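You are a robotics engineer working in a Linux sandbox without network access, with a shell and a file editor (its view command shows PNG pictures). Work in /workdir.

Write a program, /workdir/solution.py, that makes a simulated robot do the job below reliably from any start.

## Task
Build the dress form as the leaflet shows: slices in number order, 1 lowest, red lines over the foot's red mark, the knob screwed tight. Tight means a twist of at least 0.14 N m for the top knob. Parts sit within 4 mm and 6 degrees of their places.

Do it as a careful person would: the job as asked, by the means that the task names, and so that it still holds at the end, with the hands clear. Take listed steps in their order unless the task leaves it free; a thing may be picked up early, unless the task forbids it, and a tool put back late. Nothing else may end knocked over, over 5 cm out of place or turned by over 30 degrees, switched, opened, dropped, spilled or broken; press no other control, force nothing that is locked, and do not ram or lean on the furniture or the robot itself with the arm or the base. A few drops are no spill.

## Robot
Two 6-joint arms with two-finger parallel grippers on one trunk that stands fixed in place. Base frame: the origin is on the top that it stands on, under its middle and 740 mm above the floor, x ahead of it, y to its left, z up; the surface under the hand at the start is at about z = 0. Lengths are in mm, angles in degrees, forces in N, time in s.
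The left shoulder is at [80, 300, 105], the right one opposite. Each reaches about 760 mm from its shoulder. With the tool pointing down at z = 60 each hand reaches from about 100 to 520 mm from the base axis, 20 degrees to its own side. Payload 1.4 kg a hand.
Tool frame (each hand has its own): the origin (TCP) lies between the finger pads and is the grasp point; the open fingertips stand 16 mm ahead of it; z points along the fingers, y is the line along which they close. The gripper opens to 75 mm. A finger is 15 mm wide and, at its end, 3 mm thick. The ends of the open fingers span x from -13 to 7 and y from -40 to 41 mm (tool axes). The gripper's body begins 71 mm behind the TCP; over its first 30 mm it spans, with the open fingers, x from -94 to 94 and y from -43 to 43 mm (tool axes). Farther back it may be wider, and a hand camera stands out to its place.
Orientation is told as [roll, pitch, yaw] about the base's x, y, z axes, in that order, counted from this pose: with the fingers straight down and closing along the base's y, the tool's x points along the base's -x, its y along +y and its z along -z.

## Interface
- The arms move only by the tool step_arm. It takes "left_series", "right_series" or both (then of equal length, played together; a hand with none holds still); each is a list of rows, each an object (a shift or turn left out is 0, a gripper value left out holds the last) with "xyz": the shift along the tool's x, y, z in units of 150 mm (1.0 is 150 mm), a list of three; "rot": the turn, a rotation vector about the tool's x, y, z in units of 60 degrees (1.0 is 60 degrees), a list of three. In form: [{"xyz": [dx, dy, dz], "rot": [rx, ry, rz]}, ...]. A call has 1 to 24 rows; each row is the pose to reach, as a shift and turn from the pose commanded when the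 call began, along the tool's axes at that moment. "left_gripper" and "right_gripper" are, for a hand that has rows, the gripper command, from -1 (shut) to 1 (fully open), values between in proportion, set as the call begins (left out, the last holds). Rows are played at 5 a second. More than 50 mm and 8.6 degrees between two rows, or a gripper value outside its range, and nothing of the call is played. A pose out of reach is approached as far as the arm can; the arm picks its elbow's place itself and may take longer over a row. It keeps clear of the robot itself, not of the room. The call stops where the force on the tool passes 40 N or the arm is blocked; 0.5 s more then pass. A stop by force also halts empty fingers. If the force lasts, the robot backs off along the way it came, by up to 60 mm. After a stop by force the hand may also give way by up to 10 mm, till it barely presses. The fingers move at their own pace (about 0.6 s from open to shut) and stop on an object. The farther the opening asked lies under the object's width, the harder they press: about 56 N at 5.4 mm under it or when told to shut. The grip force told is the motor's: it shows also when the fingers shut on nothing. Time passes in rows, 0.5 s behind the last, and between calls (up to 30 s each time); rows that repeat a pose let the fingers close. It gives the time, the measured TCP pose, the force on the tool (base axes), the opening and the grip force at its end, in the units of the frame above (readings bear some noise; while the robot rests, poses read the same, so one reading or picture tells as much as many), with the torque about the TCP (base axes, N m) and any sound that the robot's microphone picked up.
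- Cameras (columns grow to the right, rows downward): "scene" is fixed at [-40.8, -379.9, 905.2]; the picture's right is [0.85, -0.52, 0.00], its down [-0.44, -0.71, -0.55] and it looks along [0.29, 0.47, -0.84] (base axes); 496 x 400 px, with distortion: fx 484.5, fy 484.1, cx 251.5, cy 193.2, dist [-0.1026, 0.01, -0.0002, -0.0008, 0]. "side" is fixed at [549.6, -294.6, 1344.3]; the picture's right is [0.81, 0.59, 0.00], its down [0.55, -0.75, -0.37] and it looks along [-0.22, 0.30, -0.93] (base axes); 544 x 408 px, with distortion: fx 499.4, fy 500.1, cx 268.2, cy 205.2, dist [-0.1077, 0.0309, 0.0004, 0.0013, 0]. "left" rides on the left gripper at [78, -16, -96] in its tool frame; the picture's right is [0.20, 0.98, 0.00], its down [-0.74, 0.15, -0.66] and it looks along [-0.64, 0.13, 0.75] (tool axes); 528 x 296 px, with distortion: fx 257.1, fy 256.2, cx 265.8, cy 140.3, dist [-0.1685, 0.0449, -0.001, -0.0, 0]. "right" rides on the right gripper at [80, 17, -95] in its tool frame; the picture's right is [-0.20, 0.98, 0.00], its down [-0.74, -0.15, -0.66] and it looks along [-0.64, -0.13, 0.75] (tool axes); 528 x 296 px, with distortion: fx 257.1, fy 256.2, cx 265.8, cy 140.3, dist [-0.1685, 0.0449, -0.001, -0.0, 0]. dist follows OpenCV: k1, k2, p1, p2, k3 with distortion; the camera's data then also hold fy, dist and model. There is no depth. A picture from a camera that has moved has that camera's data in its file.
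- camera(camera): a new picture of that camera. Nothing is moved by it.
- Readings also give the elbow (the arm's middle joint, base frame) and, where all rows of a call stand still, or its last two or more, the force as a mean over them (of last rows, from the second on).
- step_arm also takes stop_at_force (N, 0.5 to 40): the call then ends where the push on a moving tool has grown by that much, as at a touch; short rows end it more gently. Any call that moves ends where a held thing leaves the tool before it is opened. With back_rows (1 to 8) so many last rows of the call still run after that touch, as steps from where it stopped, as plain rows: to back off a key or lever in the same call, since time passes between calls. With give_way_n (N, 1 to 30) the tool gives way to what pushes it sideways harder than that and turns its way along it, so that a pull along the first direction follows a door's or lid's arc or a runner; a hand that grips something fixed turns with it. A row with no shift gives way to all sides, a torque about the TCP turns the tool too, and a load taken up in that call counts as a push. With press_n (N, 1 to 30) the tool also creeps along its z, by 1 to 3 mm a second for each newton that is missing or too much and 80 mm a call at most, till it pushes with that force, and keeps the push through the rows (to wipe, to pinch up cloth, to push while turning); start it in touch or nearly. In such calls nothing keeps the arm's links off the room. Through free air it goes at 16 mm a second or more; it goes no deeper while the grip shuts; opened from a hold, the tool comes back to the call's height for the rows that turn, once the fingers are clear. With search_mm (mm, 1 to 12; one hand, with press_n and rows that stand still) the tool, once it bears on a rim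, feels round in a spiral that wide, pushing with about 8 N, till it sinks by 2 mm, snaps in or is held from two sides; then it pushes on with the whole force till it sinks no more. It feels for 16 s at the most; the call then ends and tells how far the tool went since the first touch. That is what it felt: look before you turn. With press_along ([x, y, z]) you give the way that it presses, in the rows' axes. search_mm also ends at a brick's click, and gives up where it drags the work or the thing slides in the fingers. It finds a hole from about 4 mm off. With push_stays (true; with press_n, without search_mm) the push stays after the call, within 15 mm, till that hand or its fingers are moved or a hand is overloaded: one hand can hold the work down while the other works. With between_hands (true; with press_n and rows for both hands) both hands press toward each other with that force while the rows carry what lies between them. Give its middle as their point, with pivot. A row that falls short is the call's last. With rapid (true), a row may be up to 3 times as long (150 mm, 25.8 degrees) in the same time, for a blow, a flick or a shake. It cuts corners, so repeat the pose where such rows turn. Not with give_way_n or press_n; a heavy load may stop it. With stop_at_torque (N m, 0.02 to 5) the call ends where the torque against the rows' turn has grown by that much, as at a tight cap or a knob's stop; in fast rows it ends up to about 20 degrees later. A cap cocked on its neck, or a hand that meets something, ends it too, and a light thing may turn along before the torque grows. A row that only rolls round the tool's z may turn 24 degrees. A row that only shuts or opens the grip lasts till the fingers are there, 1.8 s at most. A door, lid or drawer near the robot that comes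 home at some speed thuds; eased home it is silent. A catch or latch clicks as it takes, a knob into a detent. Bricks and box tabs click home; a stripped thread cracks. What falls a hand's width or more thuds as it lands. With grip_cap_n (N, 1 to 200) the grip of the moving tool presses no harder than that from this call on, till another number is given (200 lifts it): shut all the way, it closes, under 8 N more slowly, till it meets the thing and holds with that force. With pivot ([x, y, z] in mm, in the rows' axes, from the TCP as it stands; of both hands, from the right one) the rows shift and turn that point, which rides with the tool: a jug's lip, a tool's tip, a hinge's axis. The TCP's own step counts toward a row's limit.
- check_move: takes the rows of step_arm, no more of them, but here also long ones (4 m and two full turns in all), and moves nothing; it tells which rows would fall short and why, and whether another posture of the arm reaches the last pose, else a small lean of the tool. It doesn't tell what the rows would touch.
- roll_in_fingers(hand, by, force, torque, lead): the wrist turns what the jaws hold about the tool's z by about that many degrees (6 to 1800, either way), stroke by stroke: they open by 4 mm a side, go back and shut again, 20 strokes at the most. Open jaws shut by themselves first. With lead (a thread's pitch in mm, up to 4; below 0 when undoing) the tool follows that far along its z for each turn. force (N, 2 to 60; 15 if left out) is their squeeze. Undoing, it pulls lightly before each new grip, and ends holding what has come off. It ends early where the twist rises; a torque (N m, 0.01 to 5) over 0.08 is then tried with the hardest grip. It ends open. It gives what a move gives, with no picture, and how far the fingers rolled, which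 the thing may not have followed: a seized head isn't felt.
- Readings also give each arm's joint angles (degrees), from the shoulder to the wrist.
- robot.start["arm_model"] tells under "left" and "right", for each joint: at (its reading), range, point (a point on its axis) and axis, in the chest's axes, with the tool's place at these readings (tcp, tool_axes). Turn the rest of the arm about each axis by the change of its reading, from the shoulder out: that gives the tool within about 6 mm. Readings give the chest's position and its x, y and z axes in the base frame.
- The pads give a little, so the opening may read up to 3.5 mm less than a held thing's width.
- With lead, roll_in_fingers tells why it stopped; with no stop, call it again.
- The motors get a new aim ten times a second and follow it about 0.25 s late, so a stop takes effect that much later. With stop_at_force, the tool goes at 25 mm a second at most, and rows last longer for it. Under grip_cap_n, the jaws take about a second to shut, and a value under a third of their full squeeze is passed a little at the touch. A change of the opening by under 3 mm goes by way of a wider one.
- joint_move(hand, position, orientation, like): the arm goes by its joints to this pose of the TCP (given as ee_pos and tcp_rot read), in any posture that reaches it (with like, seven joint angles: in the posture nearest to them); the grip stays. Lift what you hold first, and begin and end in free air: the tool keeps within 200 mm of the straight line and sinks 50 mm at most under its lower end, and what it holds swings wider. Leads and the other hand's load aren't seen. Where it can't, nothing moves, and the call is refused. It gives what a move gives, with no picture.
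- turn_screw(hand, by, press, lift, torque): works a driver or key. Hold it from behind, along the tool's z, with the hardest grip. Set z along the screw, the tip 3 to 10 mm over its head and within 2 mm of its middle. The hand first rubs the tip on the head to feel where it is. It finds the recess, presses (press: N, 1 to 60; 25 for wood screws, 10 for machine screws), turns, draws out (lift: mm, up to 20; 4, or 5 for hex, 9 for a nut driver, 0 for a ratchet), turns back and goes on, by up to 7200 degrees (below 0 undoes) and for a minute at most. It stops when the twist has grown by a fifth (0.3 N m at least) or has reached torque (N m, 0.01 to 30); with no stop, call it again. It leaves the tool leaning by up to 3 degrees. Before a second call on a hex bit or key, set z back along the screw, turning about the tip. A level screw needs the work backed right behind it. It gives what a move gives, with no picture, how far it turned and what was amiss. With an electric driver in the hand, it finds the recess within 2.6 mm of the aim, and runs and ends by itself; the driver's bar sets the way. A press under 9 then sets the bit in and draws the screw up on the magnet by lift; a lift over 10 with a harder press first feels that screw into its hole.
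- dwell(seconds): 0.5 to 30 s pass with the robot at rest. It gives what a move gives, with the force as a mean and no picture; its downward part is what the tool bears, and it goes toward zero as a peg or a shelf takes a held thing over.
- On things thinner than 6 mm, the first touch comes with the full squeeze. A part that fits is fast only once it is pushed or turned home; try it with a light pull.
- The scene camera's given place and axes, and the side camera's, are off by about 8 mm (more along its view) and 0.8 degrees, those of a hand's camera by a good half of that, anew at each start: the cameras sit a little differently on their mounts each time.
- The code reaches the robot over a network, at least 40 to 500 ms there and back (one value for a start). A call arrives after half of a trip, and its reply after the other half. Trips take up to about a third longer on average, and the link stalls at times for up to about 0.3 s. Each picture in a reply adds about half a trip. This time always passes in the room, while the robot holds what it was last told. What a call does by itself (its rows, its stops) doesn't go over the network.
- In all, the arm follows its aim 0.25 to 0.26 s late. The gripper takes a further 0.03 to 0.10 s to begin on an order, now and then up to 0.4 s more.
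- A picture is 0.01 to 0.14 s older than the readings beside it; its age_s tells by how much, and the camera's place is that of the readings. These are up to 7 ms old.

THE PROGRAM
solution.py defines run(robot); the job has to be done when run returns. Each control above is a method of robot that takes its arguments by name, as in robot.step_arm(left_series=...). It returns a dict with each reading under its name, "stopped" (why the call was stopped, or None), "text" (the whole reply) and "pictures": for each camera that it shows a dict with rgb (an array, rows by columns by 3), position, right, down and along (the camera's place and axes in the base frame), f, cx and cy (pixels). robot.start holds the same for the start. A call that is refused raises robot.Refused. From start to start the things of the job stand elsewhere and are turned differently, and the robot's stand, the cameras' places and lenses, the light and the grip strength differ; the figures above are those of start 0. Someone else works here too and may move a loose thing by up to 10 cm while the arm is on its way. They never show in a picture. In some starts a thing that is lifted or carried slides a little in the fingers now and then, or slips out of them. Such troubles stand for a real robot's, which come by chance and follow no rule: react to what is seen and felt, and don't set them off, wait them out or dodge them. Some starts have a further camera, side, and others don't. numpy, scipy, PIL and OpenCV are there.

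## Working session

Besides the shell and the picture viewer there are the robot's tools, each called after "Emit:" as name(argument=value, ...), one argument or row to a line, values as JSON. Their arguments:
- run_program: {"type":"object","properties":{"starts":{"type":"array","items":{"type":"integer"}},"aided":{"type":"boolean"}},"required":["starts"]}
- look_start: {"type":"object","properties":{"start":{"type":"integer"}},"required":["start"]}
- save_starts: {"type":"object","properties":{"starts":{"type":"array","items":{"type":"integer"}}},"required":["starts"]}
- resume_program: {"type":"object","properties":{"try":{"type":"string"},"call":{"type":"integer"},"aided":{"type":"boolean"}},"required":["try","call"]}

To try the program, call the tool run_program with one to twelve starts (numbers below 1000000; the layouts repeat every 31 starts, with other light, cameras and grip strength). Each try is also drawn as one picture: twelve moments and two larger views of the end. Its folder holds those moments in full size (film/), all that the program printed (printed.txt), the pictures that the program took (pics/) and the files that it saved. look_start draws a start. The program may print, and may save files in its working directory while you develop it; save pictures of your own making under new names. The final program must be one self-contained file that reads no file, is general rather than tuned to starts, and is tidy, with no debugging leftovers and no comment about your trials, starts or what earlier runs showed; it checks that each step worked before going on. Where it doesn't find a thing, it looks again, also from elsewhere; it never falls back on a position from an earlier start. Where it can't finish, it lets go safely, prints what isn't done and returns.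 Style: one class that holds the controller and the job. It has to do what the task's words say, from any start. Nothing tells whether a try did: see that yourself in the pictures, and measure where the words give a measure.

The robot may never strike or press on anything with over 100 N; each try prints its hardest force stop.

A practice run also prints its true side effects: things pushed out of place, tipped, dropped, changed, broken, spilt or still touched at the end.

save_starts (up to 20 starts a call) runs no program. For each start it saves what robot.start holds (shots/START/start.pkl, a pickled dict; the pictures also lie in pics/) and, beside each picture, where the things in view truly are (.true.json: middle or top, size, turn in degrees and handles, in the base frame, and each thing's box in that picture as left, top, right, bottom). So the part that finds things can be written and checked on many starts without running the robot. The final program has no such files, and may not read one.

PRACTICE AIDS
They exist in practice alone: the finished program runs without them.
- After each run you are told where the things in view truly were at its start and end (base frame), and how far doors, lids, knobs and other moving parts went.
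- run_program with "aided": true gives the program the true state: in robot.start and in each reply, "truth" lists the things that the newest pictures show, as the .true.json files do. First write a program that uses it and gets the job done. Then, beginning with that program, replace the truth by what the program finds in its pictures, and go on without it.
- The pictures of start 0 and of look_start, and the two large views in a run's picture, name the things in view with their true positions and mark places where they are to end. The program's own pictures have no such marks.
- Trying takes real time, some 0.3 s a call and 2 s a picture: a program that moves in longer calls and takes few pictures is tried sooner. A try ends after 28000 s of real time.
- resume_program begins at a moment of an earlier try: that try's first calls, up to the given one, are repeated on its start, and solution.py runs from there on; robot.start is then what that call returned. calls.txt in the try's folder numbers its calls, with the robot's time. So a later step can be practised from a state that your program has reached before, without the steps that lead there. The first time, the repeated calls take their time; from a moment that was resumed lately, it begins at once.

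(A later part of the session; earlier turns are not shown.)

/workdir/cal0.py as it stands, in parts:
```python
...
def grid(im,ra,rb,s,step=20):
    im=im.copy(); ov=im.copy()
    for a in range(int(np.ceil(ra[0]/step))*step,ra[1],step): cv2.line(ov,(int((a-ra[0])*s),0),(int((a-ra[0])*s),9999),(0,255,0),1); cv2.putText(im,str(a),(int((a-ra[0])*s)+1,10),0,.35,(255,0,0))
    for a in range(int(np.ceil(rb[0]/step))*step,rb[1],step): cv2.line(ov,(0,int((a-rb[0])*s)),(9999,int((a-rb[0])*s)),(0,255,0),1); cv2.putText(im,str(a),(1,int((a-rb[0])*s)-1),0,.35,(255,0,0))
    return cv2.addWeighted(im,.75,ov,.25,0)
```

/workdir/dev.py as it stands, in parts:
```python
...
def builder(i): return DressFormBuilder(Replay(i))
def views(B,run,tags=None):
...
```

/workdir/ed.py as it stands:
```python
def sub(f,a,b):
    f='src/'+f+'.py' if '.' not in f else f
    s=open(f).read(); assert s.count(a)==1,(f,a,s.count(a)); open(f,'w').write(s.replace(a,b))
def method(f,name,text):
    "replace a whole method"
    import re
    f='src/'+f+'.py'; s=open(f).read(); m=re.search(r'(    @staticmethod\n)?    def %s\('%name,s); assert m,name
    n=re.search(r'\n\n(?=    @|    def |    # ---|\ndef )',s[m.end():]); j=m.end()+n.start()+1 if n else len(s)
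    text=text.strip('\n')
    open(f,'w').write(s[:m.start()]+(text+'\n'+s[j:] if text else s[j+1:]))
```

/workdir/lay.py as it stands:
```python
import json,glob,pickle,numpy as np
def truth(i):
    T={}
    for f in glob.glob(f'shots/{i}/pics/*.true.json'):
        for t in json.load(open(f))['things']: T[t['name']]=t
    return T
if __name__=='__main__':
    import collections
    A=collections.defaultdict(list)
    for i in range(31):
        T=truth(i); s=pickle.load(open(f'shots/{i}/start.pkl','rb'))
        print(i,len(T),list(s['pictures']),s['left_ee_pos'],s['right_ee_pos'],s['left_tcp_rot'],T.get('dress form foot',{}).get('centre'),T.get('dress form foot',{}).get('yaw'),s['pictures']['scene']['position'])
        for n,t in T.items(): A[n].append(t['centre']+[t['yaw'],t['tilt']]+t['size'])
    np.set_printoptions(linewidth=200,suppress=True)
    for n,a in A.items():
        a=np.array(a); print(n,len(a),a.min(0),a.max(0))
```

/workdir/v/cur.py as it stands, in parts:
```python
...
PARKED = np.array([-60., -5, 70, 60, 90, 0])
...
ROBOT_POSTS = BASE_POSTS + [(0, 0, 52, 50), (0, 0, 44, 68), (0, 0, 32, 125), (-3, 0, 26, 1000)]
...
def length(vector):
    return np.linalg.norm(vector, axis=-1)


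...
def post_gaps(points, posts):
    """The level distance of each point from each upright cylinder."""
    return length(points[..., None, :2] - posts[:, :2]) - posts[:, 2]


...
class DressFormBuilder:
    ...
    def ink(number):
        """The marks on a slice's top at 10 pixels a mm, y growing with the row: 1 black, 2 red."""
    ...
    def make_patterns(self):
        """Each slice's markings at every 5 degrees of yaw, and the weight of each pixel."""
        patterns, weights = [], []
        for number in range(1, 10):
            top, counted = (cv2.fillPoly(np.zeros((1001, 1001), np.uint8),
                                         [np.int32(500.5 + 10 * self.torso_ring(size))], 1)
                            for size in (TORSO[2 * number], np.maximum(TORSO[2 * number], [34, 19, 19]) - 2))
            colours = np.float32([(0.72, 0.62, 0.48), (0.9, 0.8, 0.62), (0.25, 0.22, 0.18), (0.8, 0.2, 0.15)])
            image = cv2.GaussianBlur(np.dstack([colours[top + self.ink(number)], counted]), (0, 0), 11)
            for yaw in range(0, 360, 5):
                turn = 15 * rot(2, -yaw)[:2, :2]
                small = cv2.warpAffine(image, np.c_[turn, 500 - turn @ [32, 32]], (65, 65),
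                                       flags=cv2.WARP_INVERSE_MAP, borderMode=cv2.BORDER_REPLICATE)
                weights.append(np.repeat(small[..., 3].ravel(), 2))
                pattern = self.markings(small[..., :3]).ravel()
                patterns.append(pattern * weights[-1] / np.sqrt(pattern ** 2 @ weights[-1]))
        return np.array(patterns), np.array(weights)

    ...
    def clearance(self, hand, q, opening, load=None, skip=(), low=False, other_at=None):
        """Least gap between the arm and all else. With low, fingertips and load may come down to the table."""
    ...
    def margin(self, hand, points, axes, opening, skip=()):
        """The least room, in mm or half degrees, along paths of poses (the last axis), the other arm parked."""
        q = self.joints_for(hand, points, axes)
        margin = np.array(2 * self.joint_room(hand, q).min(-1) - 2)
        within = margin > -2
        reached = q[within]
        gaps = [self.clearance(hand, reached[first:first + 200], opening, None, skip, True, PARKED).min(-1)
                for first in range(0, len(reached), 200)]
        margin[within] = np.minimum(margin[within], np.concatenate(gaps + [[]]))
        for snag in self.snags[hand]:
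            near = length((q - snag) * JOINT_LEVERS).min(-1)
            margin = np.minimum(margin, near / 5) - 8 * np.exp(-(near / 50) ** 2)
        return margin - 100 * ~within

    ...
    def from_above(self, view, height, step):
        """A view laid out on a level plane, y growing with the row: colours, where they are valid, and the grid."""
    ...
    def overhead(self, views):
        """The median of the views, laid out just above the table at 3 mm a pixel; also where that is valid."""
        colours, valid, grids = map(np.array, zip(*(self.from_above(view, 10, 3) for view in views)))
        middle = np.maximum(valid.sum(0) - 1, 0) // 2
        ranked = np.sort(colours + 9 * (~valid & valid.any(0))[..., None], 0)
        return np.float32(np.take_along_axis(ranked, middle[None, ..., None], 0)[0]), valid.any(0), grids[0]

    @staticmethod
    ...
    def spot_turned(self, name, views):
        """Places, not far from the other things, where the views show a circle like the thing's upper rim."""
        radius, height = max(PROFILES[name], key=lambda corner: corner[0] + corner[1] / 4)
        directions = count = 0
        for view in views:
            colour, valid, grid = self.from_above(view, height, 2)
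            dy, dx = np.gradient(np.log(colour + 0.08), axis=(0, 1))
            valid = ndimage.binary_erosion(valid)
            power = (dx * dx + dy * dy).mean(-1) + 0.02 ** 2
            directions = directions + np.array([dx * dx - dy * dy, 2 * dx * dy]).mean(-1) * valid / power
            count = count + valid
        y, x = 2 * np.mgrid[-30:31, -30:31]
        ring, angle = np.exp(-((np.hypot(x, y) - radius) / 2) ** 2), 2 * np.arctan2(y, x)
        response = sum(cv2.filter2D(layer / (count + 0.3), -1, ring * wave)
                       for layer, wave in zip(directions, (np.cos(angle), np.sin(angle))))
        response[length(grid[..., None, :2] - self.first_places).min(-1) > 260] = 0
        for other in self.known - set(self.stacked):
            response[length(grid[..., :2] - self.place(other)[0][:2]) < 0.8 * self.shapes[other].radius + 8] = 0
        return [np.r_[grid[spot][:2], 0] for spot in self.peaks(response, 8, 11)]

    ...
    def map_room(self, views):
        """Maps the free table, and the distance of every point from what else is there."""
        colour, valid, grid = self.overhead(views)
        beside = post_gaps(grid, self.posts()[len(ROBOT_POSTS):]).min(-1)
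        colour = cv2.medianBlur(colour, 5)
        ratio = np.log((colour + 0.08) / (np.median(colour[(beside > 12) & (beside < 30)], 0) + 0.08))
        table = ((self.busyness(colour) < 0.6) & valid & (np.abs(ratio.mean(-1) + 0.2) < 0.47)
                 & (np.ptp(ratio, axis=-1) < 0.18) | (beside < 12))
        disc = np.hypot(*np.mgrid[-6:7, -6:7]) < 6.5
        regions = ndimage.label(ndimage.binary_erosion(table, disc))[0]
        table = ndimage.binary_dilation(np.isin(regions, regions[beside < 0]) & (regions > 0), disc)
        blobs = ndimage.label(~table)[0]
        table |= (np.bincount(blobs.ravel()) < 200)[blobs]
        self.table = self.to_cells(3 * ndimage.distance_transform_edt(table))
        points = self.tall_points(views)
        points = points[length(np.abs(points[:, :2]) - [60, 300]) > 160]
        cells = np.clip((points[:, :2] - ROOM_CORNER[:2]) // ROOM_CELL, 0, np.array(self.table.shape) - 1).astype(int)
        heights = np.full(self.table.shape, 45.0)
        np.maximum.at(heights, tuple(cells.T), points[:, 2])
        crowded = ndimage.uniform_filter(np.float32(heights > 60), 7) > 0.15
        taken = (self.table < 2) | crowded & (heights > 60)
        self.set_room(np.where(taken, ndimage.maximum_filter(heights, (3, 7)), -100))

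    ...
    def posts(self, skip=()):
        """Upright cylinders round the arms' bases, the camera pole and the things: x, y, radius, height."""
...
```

Emit:
run_program(
  starts=[32,34,38,45,50,52,53,55,56,57,58,59],
  aided=true,
)

```text
start 32: the program ran to its end; ended at 1346 s after 816 calls; force stops 0; side effects: none; picture: runs/034_start32/film.png
truly, at the start (base frame, mm): dress form foot middle [247.0, 40.0, 125.0], turned 11.0 degrees; turned stem middle [494.0, 291.0, 16.0], turned 127.0 degrees; hem plate middle [486.0, 224.0, 5.0], turned 176.0 degrees; number one slice middle [293.0, -78.0, 9.0], turned -15.0 degrees; number two slice middle [368.0, 246.0, 9.0], turned -178.0 degrees; number three slice middle [245.0, 165.0, 9.0], turned -161.0 degrees; number four slice middle [232.0, 278.0, 9.0], turned 175.0 degrees; number five slice middle [152.0, -240.0, 9.0], turned -167.0 degrees; number six slice middle [471.0, -192.0, 9.0], turned -52.0 degrees; number seven slice middle [121.0, -41.0, 9.0], turned -84.0 degrees; number eight slice middle [364.0, 174.0, 9.0], turned -179.0 degrees; number nine slice middle [406.0, 77.0, 9.0], turned 104.0 degrees; pale neck middle [418.0, -105.0, 9.0], turned -33.0 degrees; brass collar middle [566.0, -242.0, 5.0], turned 34.0 degrees; top knob middle [477.0, 125.0, 14.0], turned 22.0 degrees; peg rail middle [330.0, -326.0, 22.0], turned 0.0 degrees
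truly, at the end (base frame, mm): dress form foot middle [250.0, 41.0, 125.0], turned -43.0 degrees; turned stem middle [249.0, 41.0, 36.0], turned 70.0 degrees; hem plate middle [250.0, 41.0, 56.0], turned 126.0 degrees; number one slice middle [250.0, 42.0, 69.0], turned -42.0 degrees; number two slice middle [251.0, 42.0, 86.0], turned -43.0 degrees; number three slice middle [250.0, 41.0, 103.0], turned -42.0 degrees; number four slice middle [249.0, 40.0, 120.0], turned -42.0 degrees; number five slice middle [249.0, 40.0, 137.0], turned -42.0 degrees; number six slice middle [247.0, 38.0, 154.0], turned -42.0 degrees; number seven slice middle [248.0, 38.0, 171.0], turned -42.0 degrees; number eight slice middle [248.0, 39.0, 188.0], turned -42.0 degrees; number nine slice middle [250.0, 41.0, 205.0], turned -42.0 degrees; pale neck middle [249.0, 40.0, 222.0], turned 2.0 degrees; brass collar middle [250.0, 40.0, 236.0], turned 151.0 degrees; top knob middle [250.0, 41.0, 255.0], turned -18.0 degrees; reel stand base middle [310.0, -640.0, 9.0], turned -90.0 degrees
found 15 missing set() hands ['left', 'right'] off {}
The dress form is built and its knob is tight.
picks/blocks  set:0/0 stm:1/0 hee:1/0 sl1:1/0 sl2:2/0 sl3:2/0 sl4:2/0 sl5:2/0 sl6:2/0 sl7:2/0 sl8:2/0 sl9:2/0 nek:1/0 cor:2/0 fib:1/0 calls 816 t 1345.6 twists [0.08, 0.05, 0.17, 0.24, 0.48]

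start 34: the program ran to its end; ended at 1490 s after 837 calls; force stops 0; side effects: none; picture: runs/034_start34/film.png
truly, at the start (base frame, mm): dress form foot middle [300.0, 168.0, 125.0], turned -88.0 degrees; turned stem middle [426.0, 113.0, 16.0], turned -177.0 degrees; hem plate middle [481.0, 372.0, 5.0], turned -169.0 degrees; number one slice middle [178.0, 14.0, 9.0], turned 19.0 degrees; number two slice middle [365.0, 385.0, 9.0], turned 149.0 degrees; number three slice middle [191.0, 238.0, 9.0], turned -109.0 degrees; number four slice middle [202.0, 369.0, 9.0], turned -168.0 degrees; number five slice middle [288.0, -58.0, 9.0], turned 103.0 degrees; number six slice middle [536.0, -117.0, 9.0], turned -129.0 degrees; number seven slice middle [301.0, 44.0, 9.0], turned -125.0 degrees; number eight slice middle [395.0, 279.0, 9.0], turned -23.0 degrees; number nine slice middle [389.0, 29.0, 9.0], turned 81.0 degrees; pale neck middle [145.0, 127.0, 9.0], turned -73.0 degrees; brass collar middle [496.0, 233.0, 5.0], turned -154.0 degrees; top knob middle [74.0, 59.0, 14.0], turned -126.0 degrees; peg rail middle [330.0, -294.0, 22.0], turned 0.0 degrees
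truly, at the end (base frame, mm): dress form foot middle [305.0, 163.0, 125.0], turned -55.0 degrees; turned stem middle [305.0, 163.0, 36.0], turned -141.0 degrees; number one slice middle [306.0, 164.0, 69.0], turned -58.0 degrees; number two slice middle [306.0, 164.0, 86.0], turned -55.0 degrees; number three slice middle [306.0, 163.0, 103.0], turned -56.0 degrees; number four slice middle [305.0, 163.0, 120.0], turned -56.0 degrees; number five slice middle [304.0, 162.0, 137.0], turned -55.0 degrees; number six slice middle [302.0, 161.0, 154.0], turned -55.0 degrees; number seven slice middle [303.0, 162.0, 171.0], turned -55.0 degrees; number eight slice middle [304.0, 162.0, 188.0], turned -54.0 degrees; number nine slice middle [306.0, 164.0, 205.0], turned -55.0 degrees; pale neck middle [305.0, 163.0, 222.0], turned -100.0 degrees; brass collar middle [305.0, 163.0, 236.0], turned 178.0 degrees; top knob middle [305.0, 163.0, 255.0], turned -31.0 degrees; folded yellow t-shirt middle [316.0, 601.0, 30.0], turned -89.0 degrees; stepped cheek middle [305.0, -715.0, 84.0], turned -90.0 degrees
found 15 missing set() hands ['left', 'right'] off {}
  !call 343 stopped in row 5 (right hand): the held thing left the tool; the comma []
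the slice 6 slipped out of the fingers; trying again
The dress form is built and its knob is tight.
picks/blocks  set:0/0 stm:1/1 hee:1/0 sl1:2/0 sl2:2/0 sl3:2/0 sl4:2/0 sl5:2/0 sl6:3/0 sl7:2/0 sl8:1/0 sl9:2/0 nek:1/0 cor:1/0 fib:1/0 calls 837 t 1490.3 twists [0.03, 0.05, 0.05, 0.19, 0.43]

start 38: the program ran to its end; ended at 1316 s after 789 calls; force stops 0; side effects: none; picture: runs/034_start38/film.png
truly, at the start (base frame, mm): dress form foot middle [344.0, 62.0, 125.0], turned 6.0 degrees; turned stem middle [421.0, 167.0, 16.0], turned 111.0 degrees; hem plate middle [489.0, 324.0, 5.0], turned -53.0 degrees; number one slice middle [314.0, -124.0, 9.0], turned -172.0 degrees; number two slice middle [378.0, 304.0, 9.0], turned -105.0 degrees; number three slice middle [191.0, 169.0, 9.0], turned -169.0 degrees; number four slice middle [231.0, 254.0, 9.0], turned -171.0 degrees; number five slice middle [133.0, -24.0, 9.0], turned -119.0 degrees; number six slice middle [472.0, 76.0, 9.0], turned -99.0 degrees; number seven slice middle [170.0, 78.0, 9.0], turned -154.0 degrees; number eight slice middle [343.0, 187.0, 9.0], turned 98.0 degrees; number nine slice middle [474.0, -22.0, 9.0], turned -3.0 degrees; pale neck middle [378.0, -250.0, 9.0], turned -80.0 degrees; brass collar middle [400.0, -114.0, 5.0], turned -82.0 degrees; top knob middle [227.0, -123.0, 14.0], turned -84.0 degrees; peg rail middle [330.0, -326.0, 22.0], turned 0.0 degrees
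truly, at the end (base frame, mm): dress form foot middle [344.0, 57.0, 125.0], turned 121.0 degrees; turned stem middle [345.0, 57.0, 36.0], turned 111.0 degrees; hem plate middle [344.0, 57.0, 56.0], turned -174.0 degrees; number one slice middle [343.0, 56.0, 69.0], turned 119.0 degrees; number two slice middle [343.0, 56.0, 86.0], turned 121.0 degrees; number three slice middle [344.0, 56.0, 103.0], turned 121.0 degrees; number four slice middle [345.0, 57.0, 120.0], turned 121.0 degrees; number five slice middle [345.0, 57.0, 137.0], turned 121.0 degrees; number six slice middle [348.0, 59.0, 154.0], turned 120.0 degrees; number seven slice middle [347.0, 58.0, 171.0], turned 120.0 degrees; number eight slice middle [346.0, 58.0, 188.0], turned 119.0 degrees; number nine slice middle [344.0, 56.0, 205.0], turned 120.0 degrees; pale neck middle [345.0, 57.0, 222.0], turned -71.0 degrees; brass collar middle [345.0, 57.0, 236.0], turned -97.0 degrees; top knob middle [344.0, 57.0, 255.0], turned -51.0 degrees; folded yellow t-shirt middle [316.0, 501.0, 30.0], turned -89.0 degrees
found 15 missing set() hands ['left', 'right'] off {}
  !call 388 stopped in row 4 (right hand): the held thing left the tool; the comma []
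the slice 9 slipped out of the fingers; trying again
The dress form is built and its knob is tight.
picks/blocks  set:0/0 stm:1/0 hee:1/0 sl1:1/0 sl2:1/0 sl3:1/0 sl4:2/0 sl5:2/0 sl6:2/0 sl7:2/0 sl8:1/0 sl9:3/0 nek:1/0 cor:1/0 fib:1/0 calls 789 t 1316.3 twists [0.06, 0.05, 0.09, 0.21, 0.4]

start 45: the program ran to its end; ended at 1388 s after 831 calls; force stops 0; side effects: none; picture: runs/034_start45/film.png
truly, at the start (base frame, mm): dress form foot middle [186.0, 4.0, 125.0], turned -42.0 degrees; turned stem middle [492.0, 144.0, 16.0], turned -70.0 degrees; hem plate middle [344.0, 194.0, 5.0], turned -24.0 degrees; number one slice middle [329.0, -69.0, 9.0], turned -2.0 degrees; number two slice middle [453.0, 241.0, 9.0], turned 115.0 degrees; number three slice middle [169.0, 134.0, 9.0], turned 176.0 degrees; number four slice middle [171.0, 218.0, 9.0], turned -169.0 degrees; number five slice middle [175.0, -162.0, 9.0], turned 38.0 degrees; number six slice middle [374.0, -178.0, 9.0], turned -5.0 degrees; number seven slice middle [281.0, -148.0, 9.0], turned 0.0 degrees; number eight slice middle [477.0, -76.0, 9.0], turned 61.0 degrees; number nine slice middle [332.0, 51.0, 9.0], turned -13.0 degrees; pale neck middle [485.0, 47.0, 9.0], turned -137.0 degrees; brass collar middle [484.0, -180.0, 5.0], turned -36.0 degrees; top knob middle [85.0, -112.0, 14.0], turned -139.0 degrees; peg rail middle [330.0, -326.0, 22.0], turned 0.0 degrees
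truly, at the end (base frame, mm): dress form foot middle [188.0, 6.0, 125.0], turned -51.0 degrees; turned stem middle [188.0, 6.0, 36.0], turned -147.0 degrees; hem plate middle [188.0, 5.0, 56.0], turned -85.0 degrees; number one slice middle [190.0, 6.0, 69.0], turned -50.0 degrees; number two slice middle [190.0, 6.0, 86.0], turned -49.0 degrees; number three slice middle [189.0, 6.0, 103.0], turned -49.0 degrees; number four slice middle [188.0, 6.0, 120.0], turned -50.0 degrees; number five slice middle [188.0, 5.0, 137.0], turned -49.0 degrees; number six slice middle [186.0, 4.0, 154.0], turned -49.0 degrees; number seven slice middle [186.0, 4.0, 171.0], turned -49.0 degrees; number eight slice middle [187.0, 5.0, 188.0], turned -49.0 degrees; number nine slice middle [189.0, 6.0, 205.0], turned -49.0 degrees; pale neck middle [188.0, 6.0, 222.0], turned 167.0 degrees; brass collar middle [189.0, 6.0, 236.0], turned 83.0 degrees; top knob middle [188.0, 6.0, 255.0], turned -112.0 degrees; reel stand base middle [310.0, -640.0, 9.0], turned -90.0 degrees
found 15 missing set() hands ['left', 'right'] off {}
  !call 167 None ["row 4 (row 4: the arm would meet the robot's body; short by 5.0 mm and"]
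the left arm was stopped; trying again
The dress form is built and its knob is tight.
picks/blocks  set:0/0 stm:1/0 hee:1/0 sl1:1/0 sl2:2/0 sl3:3/0 sl4:2/0 sl5:2/0 sl6:2/0 sl7:2/0 sl8:2/0 sl9:2/0 nek:1/0 cor:2/0 fib:1/0 calls 831 t 1388.2 twists [0.02, 0.02, 0.18, 0.22, 0.43]

start 50: the program ran to its end; ended at 1807 s after 917 calls; force stops 0; side effects: none; picture: runs/034_start50/film.png
truly, at the start (base frame, mm): dress form foot middle [302.0, 115.0, 125.0], turned -73.0 degrees; turned stem middle [419.0, 336.0, 16.0], turned 7.0 degrees; hem plate middle [341.0, 341.0, 5.0], turned 7.0 degrees; number one slice middle [155.0, 37.0, 9.0], turned -138.0 degrees; number two slice middle [490.0, 324.0, 9.0], turned 92.0 degrees; number three slice middle [174.0, 162.0, 9.0], turned -73.0 degrees; number four slice middle [216.0, 374.0, 9.0], turned -161.0 degrees; number five slice middle [255.0, 285.0, 9.0], turned 92.0 degrees; number six slice middle [457.0, 41.0, 9.0], turned -179.0 degrees; number seven slice middle [158.0, -93.0, 9.0], turned -109.0 degrees; number eight slice middle [379.0, 250.0, 9.0], turned 175.0 degrees; number nine slice middle [448.0, 147.0, 9.0], turned -41.0 degrees; pale neck middle [235.0, -63.0, 9.0], turned -169.0 degrees; brass collar middle [372.0, -88.0, 5.0], turned 54.0 degrees; top knob middle [464.0, -39.0, 14.0], turned -156.0 degrees; peg rail middle [330.0, -294.0, 22.0], turned 0.0 degrees
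truly, at the end (base frame, mm): dress form foot middle [308.0, 118.0, 125.0], turned -73.0 degrees; turned stem middle [308.0, 118.0, 36.0], turned -53.0 degrees; hem plate middle [308.0, 118.0, 56.0], turned -43.0 degrees; number one slice middle [309.0, 119.0, 69.0], turned -73.0 degrees; number two slice middle [309.0, 118.0, 86.0], turned -73.0 degrees; number three slice middle [308.0, 118.0, 103.0], turned -72.0 degrees; number four slice middle [307.0, 118.0, 120.0], turned -72.0 degrees; number five slice middle [306.0, 117.0, 137.0], turned -72.0 degrees; number six slice middle [304.0, 117.0, 154.0], turned -72.0 degrees; number seven slice middle [305.0, 117.0, 171.0], turned -72.0 degrees; number eight slice middle [306.0, 117.0, 188.0], turned -71.0 degrees; number nine slice middle [308.0, 118.0, 205.0], turned -72.0 degrees; pale neck middle [307.0, 118.0, 222.0], turned -161.0 degrees; brass collar middle [307.0, 118.0, 236.0], turned -58.0 degrees; top knob middle [308.0, 118.0, 255.0], turned 120.0 degrees; folded yellow t-shirt middle [316.0, 601.0, 30.0], turned -89.0 degrees
found 15 missing set() hands ['left', 'right'] off {}
  drag slice 2
  drag slice 2
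  !call 267 stopped in row 5 (left hand): the held thing left the tool; the comman []
the slice 3 slipped out of the fingers; trying again
  !call 311 stopped in row 1 (left hand): the held thing left the tool; the comman []
  !call 472 stopped in row 7 (left hand): the held thing left the tool; the comman []
the slice 8 slipped out of the fingers; trying again
  !call 563 stopped in row 6 (right hand): the held thing left the tool; the comma []
the collar slipped out of the fingers; trying again
The dress form is built and its knob is tight.
picks/blocks  set:0/0 stm:1/0 hee:1/0 sl1:1/0 sl2:2/0 sl3:3/0 sl4:2/0 sl5:2/0 sl6:2/0 sl7:1/0 sl8:3/0 sl9:1/0 nek:1/0 cor:3/0 fib:1/0 calls 917 t 1806.3 twists [0.07, 0.18, 0.23, 0.28, 0.29]

start 52: the program ran to its end; ended at 1545 s after 868 calls; force stops 0; side effects: none; picture: runs/034_start52/film.png
truly, at the start (base frame, mm): dress form foot middle [161.0, 35.0, 125.0], turned 95.0 degrees; turned stem middle [481.0, 141.0, 16.0], turned 153.0 degrees; hem plate middle [464.0, 274.0, 5.0], turned 172.0 degrees; number one slice middle [398.0, -62.0, 9.0], turned 3.0 degrees; number two slice middle [359.0, 261.0, 9.0], turned -38.0 degrees; number three slice middle [228.0, 164.0, 9.0], turned 9.0 degrees; number four slice middle [132.0, 179.0, 9.0], turned 179.0 degrees; number five slice middle [428.0, -146.0, 9.0], turned 175.0 degrees; number six slice middle [298.0, -92.0, 9.0], turned -3.0 degrees; number seven slice middle [214.0, -203.0, 9.0], turned 33.0 degrees; number eight slice middle [393.0, 150.0, 9.0], turned 2.0 degrees; number nine slice middle [418.0, 35.0, 9.0], turned 157.0 degrees; pale neck middle [333.0, -194.0, 9.0], turned -97.0 degrees; brass collar middle [544.0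, -240.0, 5.0], turned -76.0 degrees; top knob middle [315.0, 71.0, 14.0], turned -107.0 degrees; peg rail middle [330.0, -326.0, 22.0], turned 0.0 degrees
truly, at the end (base frame, mm): dress form foot middle [164.0, 44.0, 125.0], turned 84.0 degrees; turned stem middle [164.0, 43.0, 36.0], turned 88.0 degrees; hem plate middle [164.0, 44.0, 56.0], turned 99.0 degrees; number one slice middle [162.0, 44.0, 69.0], turned 84.0 degrees; number two slice middle [163.0, 44.0, 86.0], turned 84.0 degrees; number three slice middle [163.0, 44.0, 103.0], turned 84.0 degrees; number four slice middle [164.0, 43.0, 120.0], turned 84.0 degrees; number five slice middle [165.0, 43.0, 137.0], turned 83.0 degrees; number six slice middle [167.0, 43.0, 154.0], turned 84.0 degrees; number seven slice middle [166.0, 43.0, 171.0], turned 84.0 degrees; number eight slice middle [166.0, 43.0, 188.0], turned 85.0 degrees; number nine slice middle [163.0, 44.0, 205.0], turned 85.0 degrees; pale neck middle [164.0, 44.0, 222.0], turned -90.0 degrees; brass collar middle [164.0, 44.0, 236.0], turned -90.0 degrees; top knob middle [164.0, 44.0, 255.0], turned -145.0 degrees; folded yellow t-shirt middle [316.0, 501.0, 30.0], turned -89.0 degrees
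found 15 missing set() hands ['left', 'right'] off {}
  !call 246 stopped in row 6 (left hand): the held thing left the tool; the comman []
the slice 4 can't be made out in the fingers; trying again
the slice 4 slipped out of the fingers; trying again
The dress form is built and its knob is tight.
picks/blocks  set:0/0 stm:1/1 hee:1/0 sl1:2/0 sl2:2/0 sl3:2/0 sl4:3/0 sl5:2/0 sl6:2/0 sl7:2/0 sl8:2/0 sl9:1/0 nek:1/0 cor:2/0 fib:1/0 calls 868 t 1545.2 twists [0.05, 0.05, 0.1, 0.2, 0.31]

start 53: the program ran to its end; ended at 1445 s after 863 calls; force stops 0; side effects: none; picture: runs/034_start53/film.png
truly, at the start (base frame, mm): dress form foot middle [180.0, 38.0, 125.0], turned 118.0 degrees; turned stem middle [485.0, -58.0, 16.0], turned -176.0 degrees; hem plate middle [296.0, 197.0, 5.0], turned 112.0 degrees; number one slice middle [429.0, -247.0, 9.0], turned -158.0 degrees; number two slice middle [368.0, 73.0, 9.0], turned 91.0 degrees; number three slice middle [358.0, 286.0, 9.0], turned 12.0 degrees; number four slice middle [253.0, 295.0, 9.0], turned 164.0 degrees; number five slice middle [105.0, -132.0, 9.0], turned 82.0 degrees; number six slice middle [288.0, -224.0, 9.0], turned -71.0 degrees; number seven slice middle [368.0, -47.0, 9.0], turned -87.0 degrees; number eight slice middle [226.0, -78.0, 9.0], turned -7.0 degrees; number nine slice middle [191.0, 179.0, 9.0], turned 168.0 degrees; pale neck middle [438.0, -21.0, 9.0], turned 88.0 degrees; brass collar middle [467.0, 165.0, 5.0], turned 82.0 degrees; top knob middle [454.0, 107.0, 14.0], turned 88.0 degrees; peg rail middle [330.0, -326.0, 22.0], turned 0.0 degrees
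truly, at the end (base frame, mm): dress form foot middle [182.0, 42.0, 125.0], turned 113.0 degrees; turned stem middle [182.0, 42.0, 36.0], turned 164.0 degrees; hem plate middle [182.0, 42.0, 56.0], turned 57.0 degrees; number one slice middle [181.0, 41.0, 69.0], turned 113.0 degrees; number two slice middle [181.0, 42.0, 86.0], turned 113.0 degrees; number three slice middle [182.0, 42.0, 103.0], turned 113.0 degrees; number four slice middle [182.0, 42.0, 120.0], turned 113.0 degrees; number five slice middle [183.0, 42.0, 137.0], turned 113.0 degrees; number six slice middle [186.0, 44.0, 154.0], turned 113.0 degrees; number seven slice middle [185.0, 43.0, 171.0], turned 113.0 degrees; number eight slice middle [184.0, 43.0, 188.0], turned 113.0 degrees; number nine slice middle [182.0, 42.0, 205.0], turned 113.0 degrees; pale neck middle [182.0, 42.0, 222.0], turned 61.0 degrees; brass collar middle [182.0, 42.0, 236.0], turned 52.0 degrees; top knob middle [182.0, 42.0, 255.0], turned 37.0 degrees; reel stand base middle [310.0, -640.0, 9.0], turned -90.0 degrees
found 15 missing set() hands ['left', 'right'] off {}
  !call 351 stopped in row 10 (left hand): the held thing left the tool; the comma []
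the slice 7 slipped out of the fingers; trying again
the collar slipped out of the fingers; trying again
  !call 535 stopped in row 2 (left hand): the held thing left the tool; the comman []
The dress form is built and its knob is tight.
picks/blocks  set:0/0 stm:1/0 hee:1/0 sl1:2/0 sl2:1/0 sl3:2/0 sl4:2/0 sl5:1/0 sl6:2/0 sl7:4/0 sl8:2/0 sl9:2/3 nek:1/0 cor:2/0 fib:1/0 calls 863 t 1444.8 twists [0.05, 0.03, 0.12, 0.2, 0.34]

start 55: the program did not end by itself; ended at 96 s after 55 calls; force stops 0; side effects: none; picture: runs/034_start55/film.png
truly, at the start (base frame, mm): dress form foot middle [160.0, 144.0, 125.0], turned -42.0 degrees; turned stem middle [474.0, 156.0, 16.0], turned -85.0 degrees; hem plate middle [479.0, 433.0, 5.0], turned -97.0 degrees; number one slice middle [299.0, -14.0, 9.0], turned 2.0 degrees; number two slice middle [369.0, 344.0, 9.0], turned -9.0 degrees; number three slice middle [245.0, 271.0, 9.0], turned -2.0 degrees; number four slice middle [246.0, 372.0, 9.0], turned 151.0 degrees; number five slice middle [370.0, -127.0, 9.0], turned -87.0 degrees; number six slice middle [517.0, -125.0, 9.0], turned 53.0 degrees; number seven slice middle [126.0, -20.0, 9.0], turned 47.0 degrees; number eight slice middle [353.0, 246.0, 9.0], turned -160.0 degrees; number nine slice middle [376.0, 157.0, 9.0], turned 8.0 degrees; pale neck middle [471.0, -41.0, 9.0], turned 167.0 degrees; brass collar middle [376.0, -36.0, 5.0], turned 78.0 degrees; top knob middle [174.0, -116.0, 14.0], turned 19.0 degrees; peg rail middle [330.0, -294.0, 22.0], turned 0.0 degrees
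truly, at the end (base frame, mm): dress form foot middle [160.0, 144.0, 125.0], turned -42.0 degrees; turned stem middle [474.0, 156.0, 16.0], turned -85.0 degrees; hem plate middle [479.0, 433.0, 5.0], turned -97.0 degrees; number one slice middle [299.0, -14.0, 9.0], turned 2.0 degrees; number two slice middle [369.0, 344.0, 9.0], turned -9.0 degrees; number three slice middle [245.0, 271.0, 9.0], turned -2.0 degrees; number four slice middle [246.0, 372.0, 9.0], turned 151.0 degrees; number five slice middle [370.0, -127.0, 9.0], turned -87.0 degrees; number six slice middle [517.0, -125.0, 9.0], turned 53.0 degrees; number seven slice middle [126.0, -20.0, 9.0], turned 47.0 degrees; number eight slice middle [353.0, 246.0, 9.0], turned -160.0 degrees; number nine slice middle [376.0, 157.0, 9.0], turned 8.0 degrees; pale neck middle [471.0, -41.0, 9.0], turned 167.0 degrees; brass collar middle [376.0, -36.0, 5.0], turned 78.0 degrees; top knob middle [174.0, -116.0, 14.0], turned 19.0 degrees; stepped cheek middle [305.0, -715.0, 84.0], turned -90.0 degrees

start 56: the program ran to its end; ended at 1525 s after 866 calls; force stops 0; side effects: none; picture: runs/034_start56/film.png
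truly, at the start (base frame, mm): dress form foot middle [271.0, 75.0, 125.0], turned -98.0 degrees; turned stem middle [315.0, 290.0, 16.0], turned 51.0 degrees; hem plate middle [411.0, 205.0, 5.0], turned 34.0 degrees; number one slice middle [253.0, -68.0, 9.0], turned -77.0 degrees; number two slice middle [193.0, 350.0, 9.0], turned 1.0 degrees; number three slice middle [89.0, 115.0, 9.0], turned 109.0 degrees; number four slice middle [193.0, 220.0, 9.0], turned -158.0 degrees; number five slice middle [122.0, -56.0, 9.0], turned -113.0 degrees; number six slice middle [380.0, -249.0, 9.0], turned 175.0 degrees; number seven slice middle [135.0, -196.0, 9.0], turned -131.0 degrees; number eight slice middle [307.0, 199.0, 9.0], turned -90.0 degrees; number nine slice middle [407.0, 58.0, 9.0], turned -176.0 degrees; pale neck middle [309.0, -181.0, 9.0], turned -39.0 degrees; brass collar middle [340.0, -109.0, 5.0], turned 141.0 degrees; top knob middle [347.0, -16.0, 14.0], turned 93.0 degrees; peg rail middle [280.0, -326.0, 22.0], turned 0.0 degrees
truly, at the end (base frame, mm): dress form foot middle [268.0, 72.0, 125.0], turned -68.0 degrees; turned stem middle [268.0, 71.0, 36.0], turned -42.0 degrees; hem plate middle [268.0, 72.0, 56.0], turned 9.0 degrees; number one slice middle [269.0, 72.0, 69.0], turned -68.0 degrees; number two slice middle [269.0, 72.0, 86.0], turned -67.0 degrees; number three slice middle [268.0, 72.0, 103.0], turned -67.0 degrees; number four slice middle [267.0, 71.0, 120.0], turned -68.0 degrees; number five slice middle [267.0, 71.0, 137.0], turned -67.0 degrees; number six slice middle [264.0, 70.0, 154.0], turned -66.0 degrees; number seven slice middle [265.0, 70.0, 171.0], turned -66.0 degrees; number eight slice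 middle [266.0, 71.0, 188.0], turned -66.0 degrees; number nine slice middle [268.0, 72.0, 205.0], turned -66.0 degrees; pale neck middle [268.0, 71.0, 222.0], turned -32.0 degrees; brass collar middle [268.0, 71.0, 236.0], turned 136.0 degrees; top knob middle [268.0, 72.0, 255.0], turned 13.0 degrees; folded yellow t-shirt middle [266.0, 501.0, 30.0], turned -89.0 degrees
found 15 missing set() hands ['left', 'right'] off {}
  drag slice 2
The dress form is built and its knob is tight.
picks/blocks  set:0/0 stm:1/0 hee:1/0 sl1:1/0 sl2:2/0 sl3:2/0 sl4:2/0 sl5:1/0 sl6:2/0 sl7:1/0 sl8:2/0 sl9:2/0 nek:1/1 cor:1/0 fib:1/0 calls 866 t 1525.2 twists [0.03, 0.06, 0.11, 0.24, 0.39]

start 57: the program did not end by itself; ended at 87 s after 55 calls; force stops 0; side effects: none; picture: runs/034_start57/film.png
truly, at the start (base frame, mm): dress form foot middle [330.0, 153.0, 125.0], turned -95.0 degrees; turned stem middle [414.0, 278.0, 16.0], turned 70.0 degrees; hem plate middle [516.0, 416.0, 5.0], turned 110.0 degrees; number one slice middle [354.0, 22.0, 9.0], turned 175.0 degrees; number two slice middle [400.0, 380.0, 9.0], turned 70.0 degrees; number three slice middle [161.0, 213.0, 9.0], turned -96.0 degrees; number four slice middle [196.0, 358.0, 9.0], turned -171.0 degrees; number five slice middle [239.0, -14.0, 9.0], turned 92.0 degrees; number six slice middle [481.0, -83.0, 9.0], turned 92.0 degrees; number seven slice middle [223.0, -109.0, 9.0], turned -163.0 degrees; number eight slice middle [302.0, 275.0, 9.0], turned -166.0 degrees; number nine slice middle [489.0, 245.0, 9.0], turned 82.0 degrees; pale neck middle [455.0, 17.0, 9.0], turned 22.0 degrees; brass collar middle [409.0, -95.0, 5.0], turned 43.0 degrees; top knob middle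 [384.0, -43.0, 14.0], turned 164.0 degrees; peg rail middle [330.0, -294.0, 22.0], turned 0.0 degrees
truly, at the end (base frame, mm): dress form foot middle [330.0, 153.0, 125.0], turned -95.0 degrees; turned stem middle [414.0, 278.0, 16.0], turned 70.0 degrees; hem plate middle [516.0, 416.0, 5.0], turned 110.0 degrees; number one slice middle [354.0, 22.0, 9.0], turned 175.0 degrees; number two slice middle [400.0, 380.0, 9.0], turned 70.0 degrees; number three slice middle [161.0, 213.0, 9.0], turned -96.0 degrees; number four slice middle [196.0, 358.0, 9.0], turned -171.0 degrees; number five slice middle [239.0, -14.0, 9.0], turned 92.0 degrees; number six slice middle [481.0, -83.0, 9.0], turned 92.0 degrees; number seven slice middle [223.0, -109.0, 9.0], turned -163.0 degrees; number eight slice middle [302.0, 275.0, 9.0], turned -166.0 degrees; number nine slice middle [489.0, 245.0, 9.0], turned 82.0 degrees; pale neck middle [455.0, 17.0, 9.0], turned 22.0 degrees; brass collar middle [409.0, -95.0, 5.0], turned 43.0 degrees; top knob middle [384.0, -43.0, 14.0], turned 164.0 degrees; stepped cheek middle [305.0, -715.0, 84.0], turned -90.0 degrees

start 58: the program ran to its end; ended at 1436 s after 884 calls; force stops 0; side effects: none; picture: runs/034_start58/film.png
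truly, at the start (base frame, mm): dress form foot middle [306.0, 24.0, 125.0], turned -89.0 degrees; turned stem middle [124.0, 185.0, 16.0], turned -36.0 degrees; hem plate middle [448.0, 193.0, 5.0], turned -168.0 degrees; number one slice middle [428.0, -45.0, 9.0], turned -91.0 degrees; number two slice middle [371.0, 284.0, 9.0], turned 164.0 degrees; number three slice middle [147.0, 49.0, 9.0], turned 123.0 degrees; number four slice middle [205.0, 254.0, 9.0], turned -172.0 degrees; number five slice middle [172.0, -75.0, 9.0], turned 162.0 degrees; number six slice middle [489.0, -234.0, 9.0], turned 67.0 degrees; number seven slice middle [333.0, -152.0, 9.0], turned 75.0 degrees; number eight slice middle [305.0, 161.0, 9.0], turned 165.0 degrees; number nine slice middle [425.0, 68.0, 9.0], turned -25.0 degrees; pale neck middle [505.0, 106.0, 9.0], turned -165.0 degrees; brass collar middle [234.0, -167.0, 5.0], turned 2.0 degrees; top knob middle [491.0, -155.0, 14.0], turned -78.0 degrees; peg rail middle [330.0, -326.0, 22.0], turned 0.0 degrees
truly, at the end (base frame, mm): dress form foot middle [307.0, 20.0, 125.0], turned -76.0 degrees; turned stem middle [307.0, 19.0, 36.0], turned -149.0 degrees; hem plate middle [306.0, 19.0, 56.0], turned 159.0 degrees; number one slice middle [308.0, 20.0, 69.0], turned -76.0 degrees; number two slice middle [308.0, 20.0, 86.0], turned -76.0 degrees; number three slice middle [308.0, 20.0, 103.0], turned -75.0 degrees; number four slice middle [306.0, 19.0, 120.0], turned -75.0 degrees; number five slice middle [306.0, 19.0, 137.0], turned -75.0 degrees; number six slice middle [303.0, 19.0, 154.0], turned -75.0 degrees; number seven slice middle [304.0, 19.0, 171.0], turned -74.0 degrees; number eight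 slice middle [305.0, 19.0, 188.0], turned -75.0 degrees; number nine slice middle [307.0, 20.0, 205.0], turned -75.0 degrees; pale neck middle [306.0, 20.0, 222.0], turned 145.0 degrees; brass collar middle [307.0, 19.0, 236.0], turned 20.0 degrees; top knob middle [307.0, 20.0, 255.0], turned -21.0 degrees; reel stand base middle [310.0, -640.0, 9.0], turned -90.0 degrees
found 15 missing set() hands ['left', 'right'] off {}
the slice 1 is not where it was; trying again
The dress form is built and its knob is tight.
picks/blocks  set:0/0 stm:2/0 hee:1/0 sl1:3/0 sl2:2/0 sl3:2/0 sl4:2/0 sl5:2/0 sl6:2/0 sl7:2/0 sl8:2/0 sl9:1/0 nek:1/0 cor:1/0 fib:2/0 calls 884 t 1436.2 twists [0.05, 0.03, 0.19, 0.26, 0.37]

start 59: the program ran to its end; ended at 1420 s after 820 calls; force stops 0; side effects: none; picture: runs/034_start59/film.png
truly, at the start (base frame, mm): dress form foot middle [325.0, 71.0, 125.0], turned -94.0 degrees; turned stem middle [279.0, 322.0, 16.0], turned 133.0 degrees; hem plate middle [438.0, -14.0, 5.0], turned 66.0 degrees; number one slice middle [411.0, -249.0, 9.0], turned -13.0 degrees; number two slice middle [411.0, 243.0, 9.0], turned -54.0 degrees; number three slice middle [154.0, 271.0, 9.0], turned 79.0 degrees; number four slice middle [295.0, 197.0, 9.0], turned -162.0 degrees; number five slice middle [202.0, 140.0, 9.0], turned -88.0 degrees; number six slice middle [482.0, -142.0, 9.0], turned -14.0 degrees; number seven slice middle [202.0, -212.0, 9.0], turned -168.0 degrees; number eight slice middle [169.0, 1.0, 9.0], turned -44.0 degrees; number nine slice middle [283.0, -78.0, 9.0], turned 85.0 degrees; pale neck middle [474.0, 122.0, 9.0], turned -28.0 degrees; brass collar middle [418.0, 146.0, 5.0], turned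 -27.0 degrees; top knob middle [220.0, -119.0, 14.0], turned 75.0 degrees; peg rail middle [330.0, -326.0, 22.0], turned 0.0 degrees
truly, at the end (base frame, mm): dress form foot middle [327.0, 71.0, 125.0], turned -65.0 degrees; turned stem middle [327.0, 71.0, 36.0], turned 20.0 degrees; hem plate middle [327.0, 71.0, 56.0], turned 113.0 degrees; number one slice middle [328.0, 71.0, 69.0], turned -65.0 degrees; number two slice middle [328.0, 71.0, 86.0], turned -65.0 degrees; number three slice middle [327.0, 71.0, 103.0], turned -65.0 degrees; number four slice middle [326.0, 71.0, 120.0], turned -65.0 degrees; number five slice middle [326.0, 70.0, 137.0], turned -65.0 degrees; number six slice middle [323.0, 69.0, 154.0], turned -65.0 degrees; number seven slice middle [324.0, 69.0, 171.0], turned -65.0 degrees; number eight slice middle [325.0, 70.0, 188.0], turned -65.0 degrees; number nine slice middle [327.0, 71.0, 205.0], turned -65.0 degrees; pale neck middle [327.0, 71.0, 222.0], turned -52.0 degrees; brass collar middle [326.0, 71.0, 236.0], turned -48.0 degrees; top knob middle [327.0, 71.0, 255.0], turned 104.0 degrees; folded yellow t-shirt middle [316.0, 501.0, 30.0], turned -89.0 degrees
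found 15 missing set() hands ['left', 'right'] off {}
  drag slice 3
The dress form is built and its knob is tight.
picks/blocks  set:0/0 stm:1/0 hee:1/0 sl1:2/0 sl2:2/0 sl3:2/0 sl4:2/0 sl5:1/0 sl6:1/0 sl7:2/0 sl8:1/0 sl9:2/0 nek:1/0 cor:1/0 fib:1/0 calls 820 t 1420.0 twists [0.07, 0.1, 0.19, 0.23, 0.41]
```

```bash
cd /workdir; for s in 55 57; do ls -la runs/034_start$s | head -20; cat runs/034_start$s/printed.txt; tail -3 runs/034_start$s/calls.txt | cut -c1-200; cat runs/034_start$s/detail.txt | head; done; dmesg 2>/dev/null | tail -5; free -m; cat /sys/fs/cgroup/memory.max /sys/fs/cgroup/memory.peak /sys/fs/cgroup/memory.events 2>/dev/null; df -h /workdir | tail -1; du -sh runs
```

```text
total 1300
drwxr-xr-x  4 agent agent    4096 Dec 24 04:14 .
drwxr-xr-x 84 agent agent    4096 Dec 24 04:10 ..
-rw-r--r--  1 agent agent     987 Jan  1  1970 calls.txt
-rw-r--r--  1 agent agent     175 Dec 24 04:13 detail.txt
drwxr-xr-x  2 agent agent    4096 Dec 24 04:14 film
-rw-r--r--  1 agent agent 1182191 Jan  1  1970 film.png
drwxr-xr-x  2 agent agent    4096 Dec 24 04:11 pics
-rw-r--r--  1 agent agent       0 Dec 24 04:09 printed.txt
-rw-r--r--  1 agent agent  121172 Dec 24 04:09 solution.py
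53 93.7 s camera
54 95.6 s step_arm
55 95.9 s camera
55 find foot True [157.9 142.5 318.4] 0.635462282723593
55 find collar True [374.  -35.9  -0.2] 0.6867766295393378
55 find knob True [ 171.4 -116.6    0.2] 0.8631487494972006
total 1396
drwxr-xr-x  4 agent agent    4096 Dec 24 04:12 .
drwxr-xr-x 84 agent agent    4096 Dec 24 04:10 ..
-rw-r--r--  1 agent agent     987 Jan  1  1970 calls.txt
-rw-r--r--  1 agent agent      57 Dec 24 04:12 detail.txt
drwxr-xr-x  2 agent agent    4096 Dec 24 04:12 film
-rw-r--r--  1 agent agent 1281655 Jan  1  1970 film.png
drwxr-xr-x  2 agent agent    4096 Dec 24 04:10 pics
-rw-r--r--  1 agent agent       0 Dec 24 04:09 printed.txt
-rw-r--r--  1 agent agent  121172 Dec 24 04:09 solution.py
53 84.9 s camera
54 86.5 s step_arm
55 86.6 s camera
55 find foot True [329.6 153.7 265.6] 0.5782376674600717
               total        used        free      shared  buff/cache   available
Mem:            3984         366        2807          13        1045        3618
Swap:              0           0           0
/dev/vda        252G  9.9G   72G  13% /
8.1G	runs
```

```bash
cd /workdir; cat > /tmp/e7.py <<'EOF'
from ed import *
sub('ab_parts','    return length(points[..., None, :2] - posts[:, :2]) - posts[:, 2]','    return np.hypot(points[..., 0, None] - posts[:, 0], points[..., 1, None] - posts[:, 1]) - posts[:, 2]')
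sub('c_arm','''        reached = q[within]
        gaps = [self.clearance(hand, reached[first:first + 200], opening, None, skip, True, PARKED).min(-1)
                for first in range(0, len(reached), 200)]
''','''        reached, batch = q[within], 250 // q.shape[-2]
        gaps = [self.clearance(hand, reached[first:first + batch], opening, None, skip, True, PARKED).min(-1)
                for first in range(0, len(reached), batch)]
''')
sub('e_find','response[length(grid[..., None, :2] - self.first_places).min(-1) > 260] = 0','response[cKDTree(self.first_places).query(grid[..., :2])[0] > 260] = 0')
sub('e_find','''        colours, valid, grids = map(np.array, zip(*(self.from_above(view, 10, 3) for view in views)))
        middle = np.maximum(valid.sum(0) - 1, 0) // 2
        ranked = np.sort(colours + 9 * (~valid & valid.any(0))[..., None], 0)
        return np.float32(np.take_along_axis(ranked, middle[None, ..., None], 0)[0]), valid.any(0), grids[0]
''','''        grid = self.from_above(views[0], 10, 3)[2]
        colours, valid = np.empty((len(views), *grid.shape), np.float32), np.empty((len(views), *grid.shape[:2]), bool)
        for k, view in enumerate(views):
            colours[k], valid[k], _ = self.from_above(view, 10, 3)
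        colours[~valid & valid.any(0)] = np.inf
        colours.sort(0)
        middle = np.maximum(valid.sum(0) - 1, 0) // 2
        return np.take_along_axis(colours, middle[None, ..., None], 0)[0], valid.any(0), grid
''')
sub('e_find','beside = post_gaps(grid, self.posts()[len(ROBOT_POSTS):]).min(-1)','''things = self.posts()[len(ROBOT_POSTS):]
        beside = np.array([post_gaps(row, things).min(-1) for row in grid])''')
sub('b_shapes','        return np.array(patterns), np.array(weights)','        return np.float32(patterns), np.float32(weights)')
sub('b_shapes','image = cv2.GaussianBlur(np.dstack([colours[top + self.ink(number)], counted]), (0, 0), 11)','image = cv2.GaussianBlur(np.dstack([colours[top + self.ink(number)], counted]), (0, 0), 11)')
EOF
python3 /tmp/e7.py; python3 t40.py; python3 - <<'EOF'
from dev import *
B=builder(0); print([p.dtype for p in B.patterns],B.patterns[0].shape)
EOF
```

```text
imports 81
log 242
shapes       now 4 peak 7 rss 242  0.1s
patterns     now 46 peak 105 rss 245  1.7s
views        now 186 peak 193 rss 338  1.0s
rough        now 187 peak 232 rss 347  13.2s
foot         now 187 peak 232 rss 347  6.9s
collar       now 187 peak 232 rss 354  5.6s
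knob         now 187 peak 232 rss 343  6.3s
neck         now 187 peak 232 rss 354  5.0s
stem         now 187 peak 232 rss 354  5.3s
hem plate    now 187 peak 232 rss 354  4.6s
map          now 194 peak 298 rss 394  2.7s
plan_foot    now 194 peak 233 rss 394  2.3s
stroke       now 194 peak 234 rss 394  0.5s
waiting      now 194 peak 234 rss 394  1.2s
move         now 194 peak 213 rss 394  0.4s
drag         now 194 peak 232 rss 394  2.1s
458
[dtype('float32'), dtype('float32')] (648, 8450)
```

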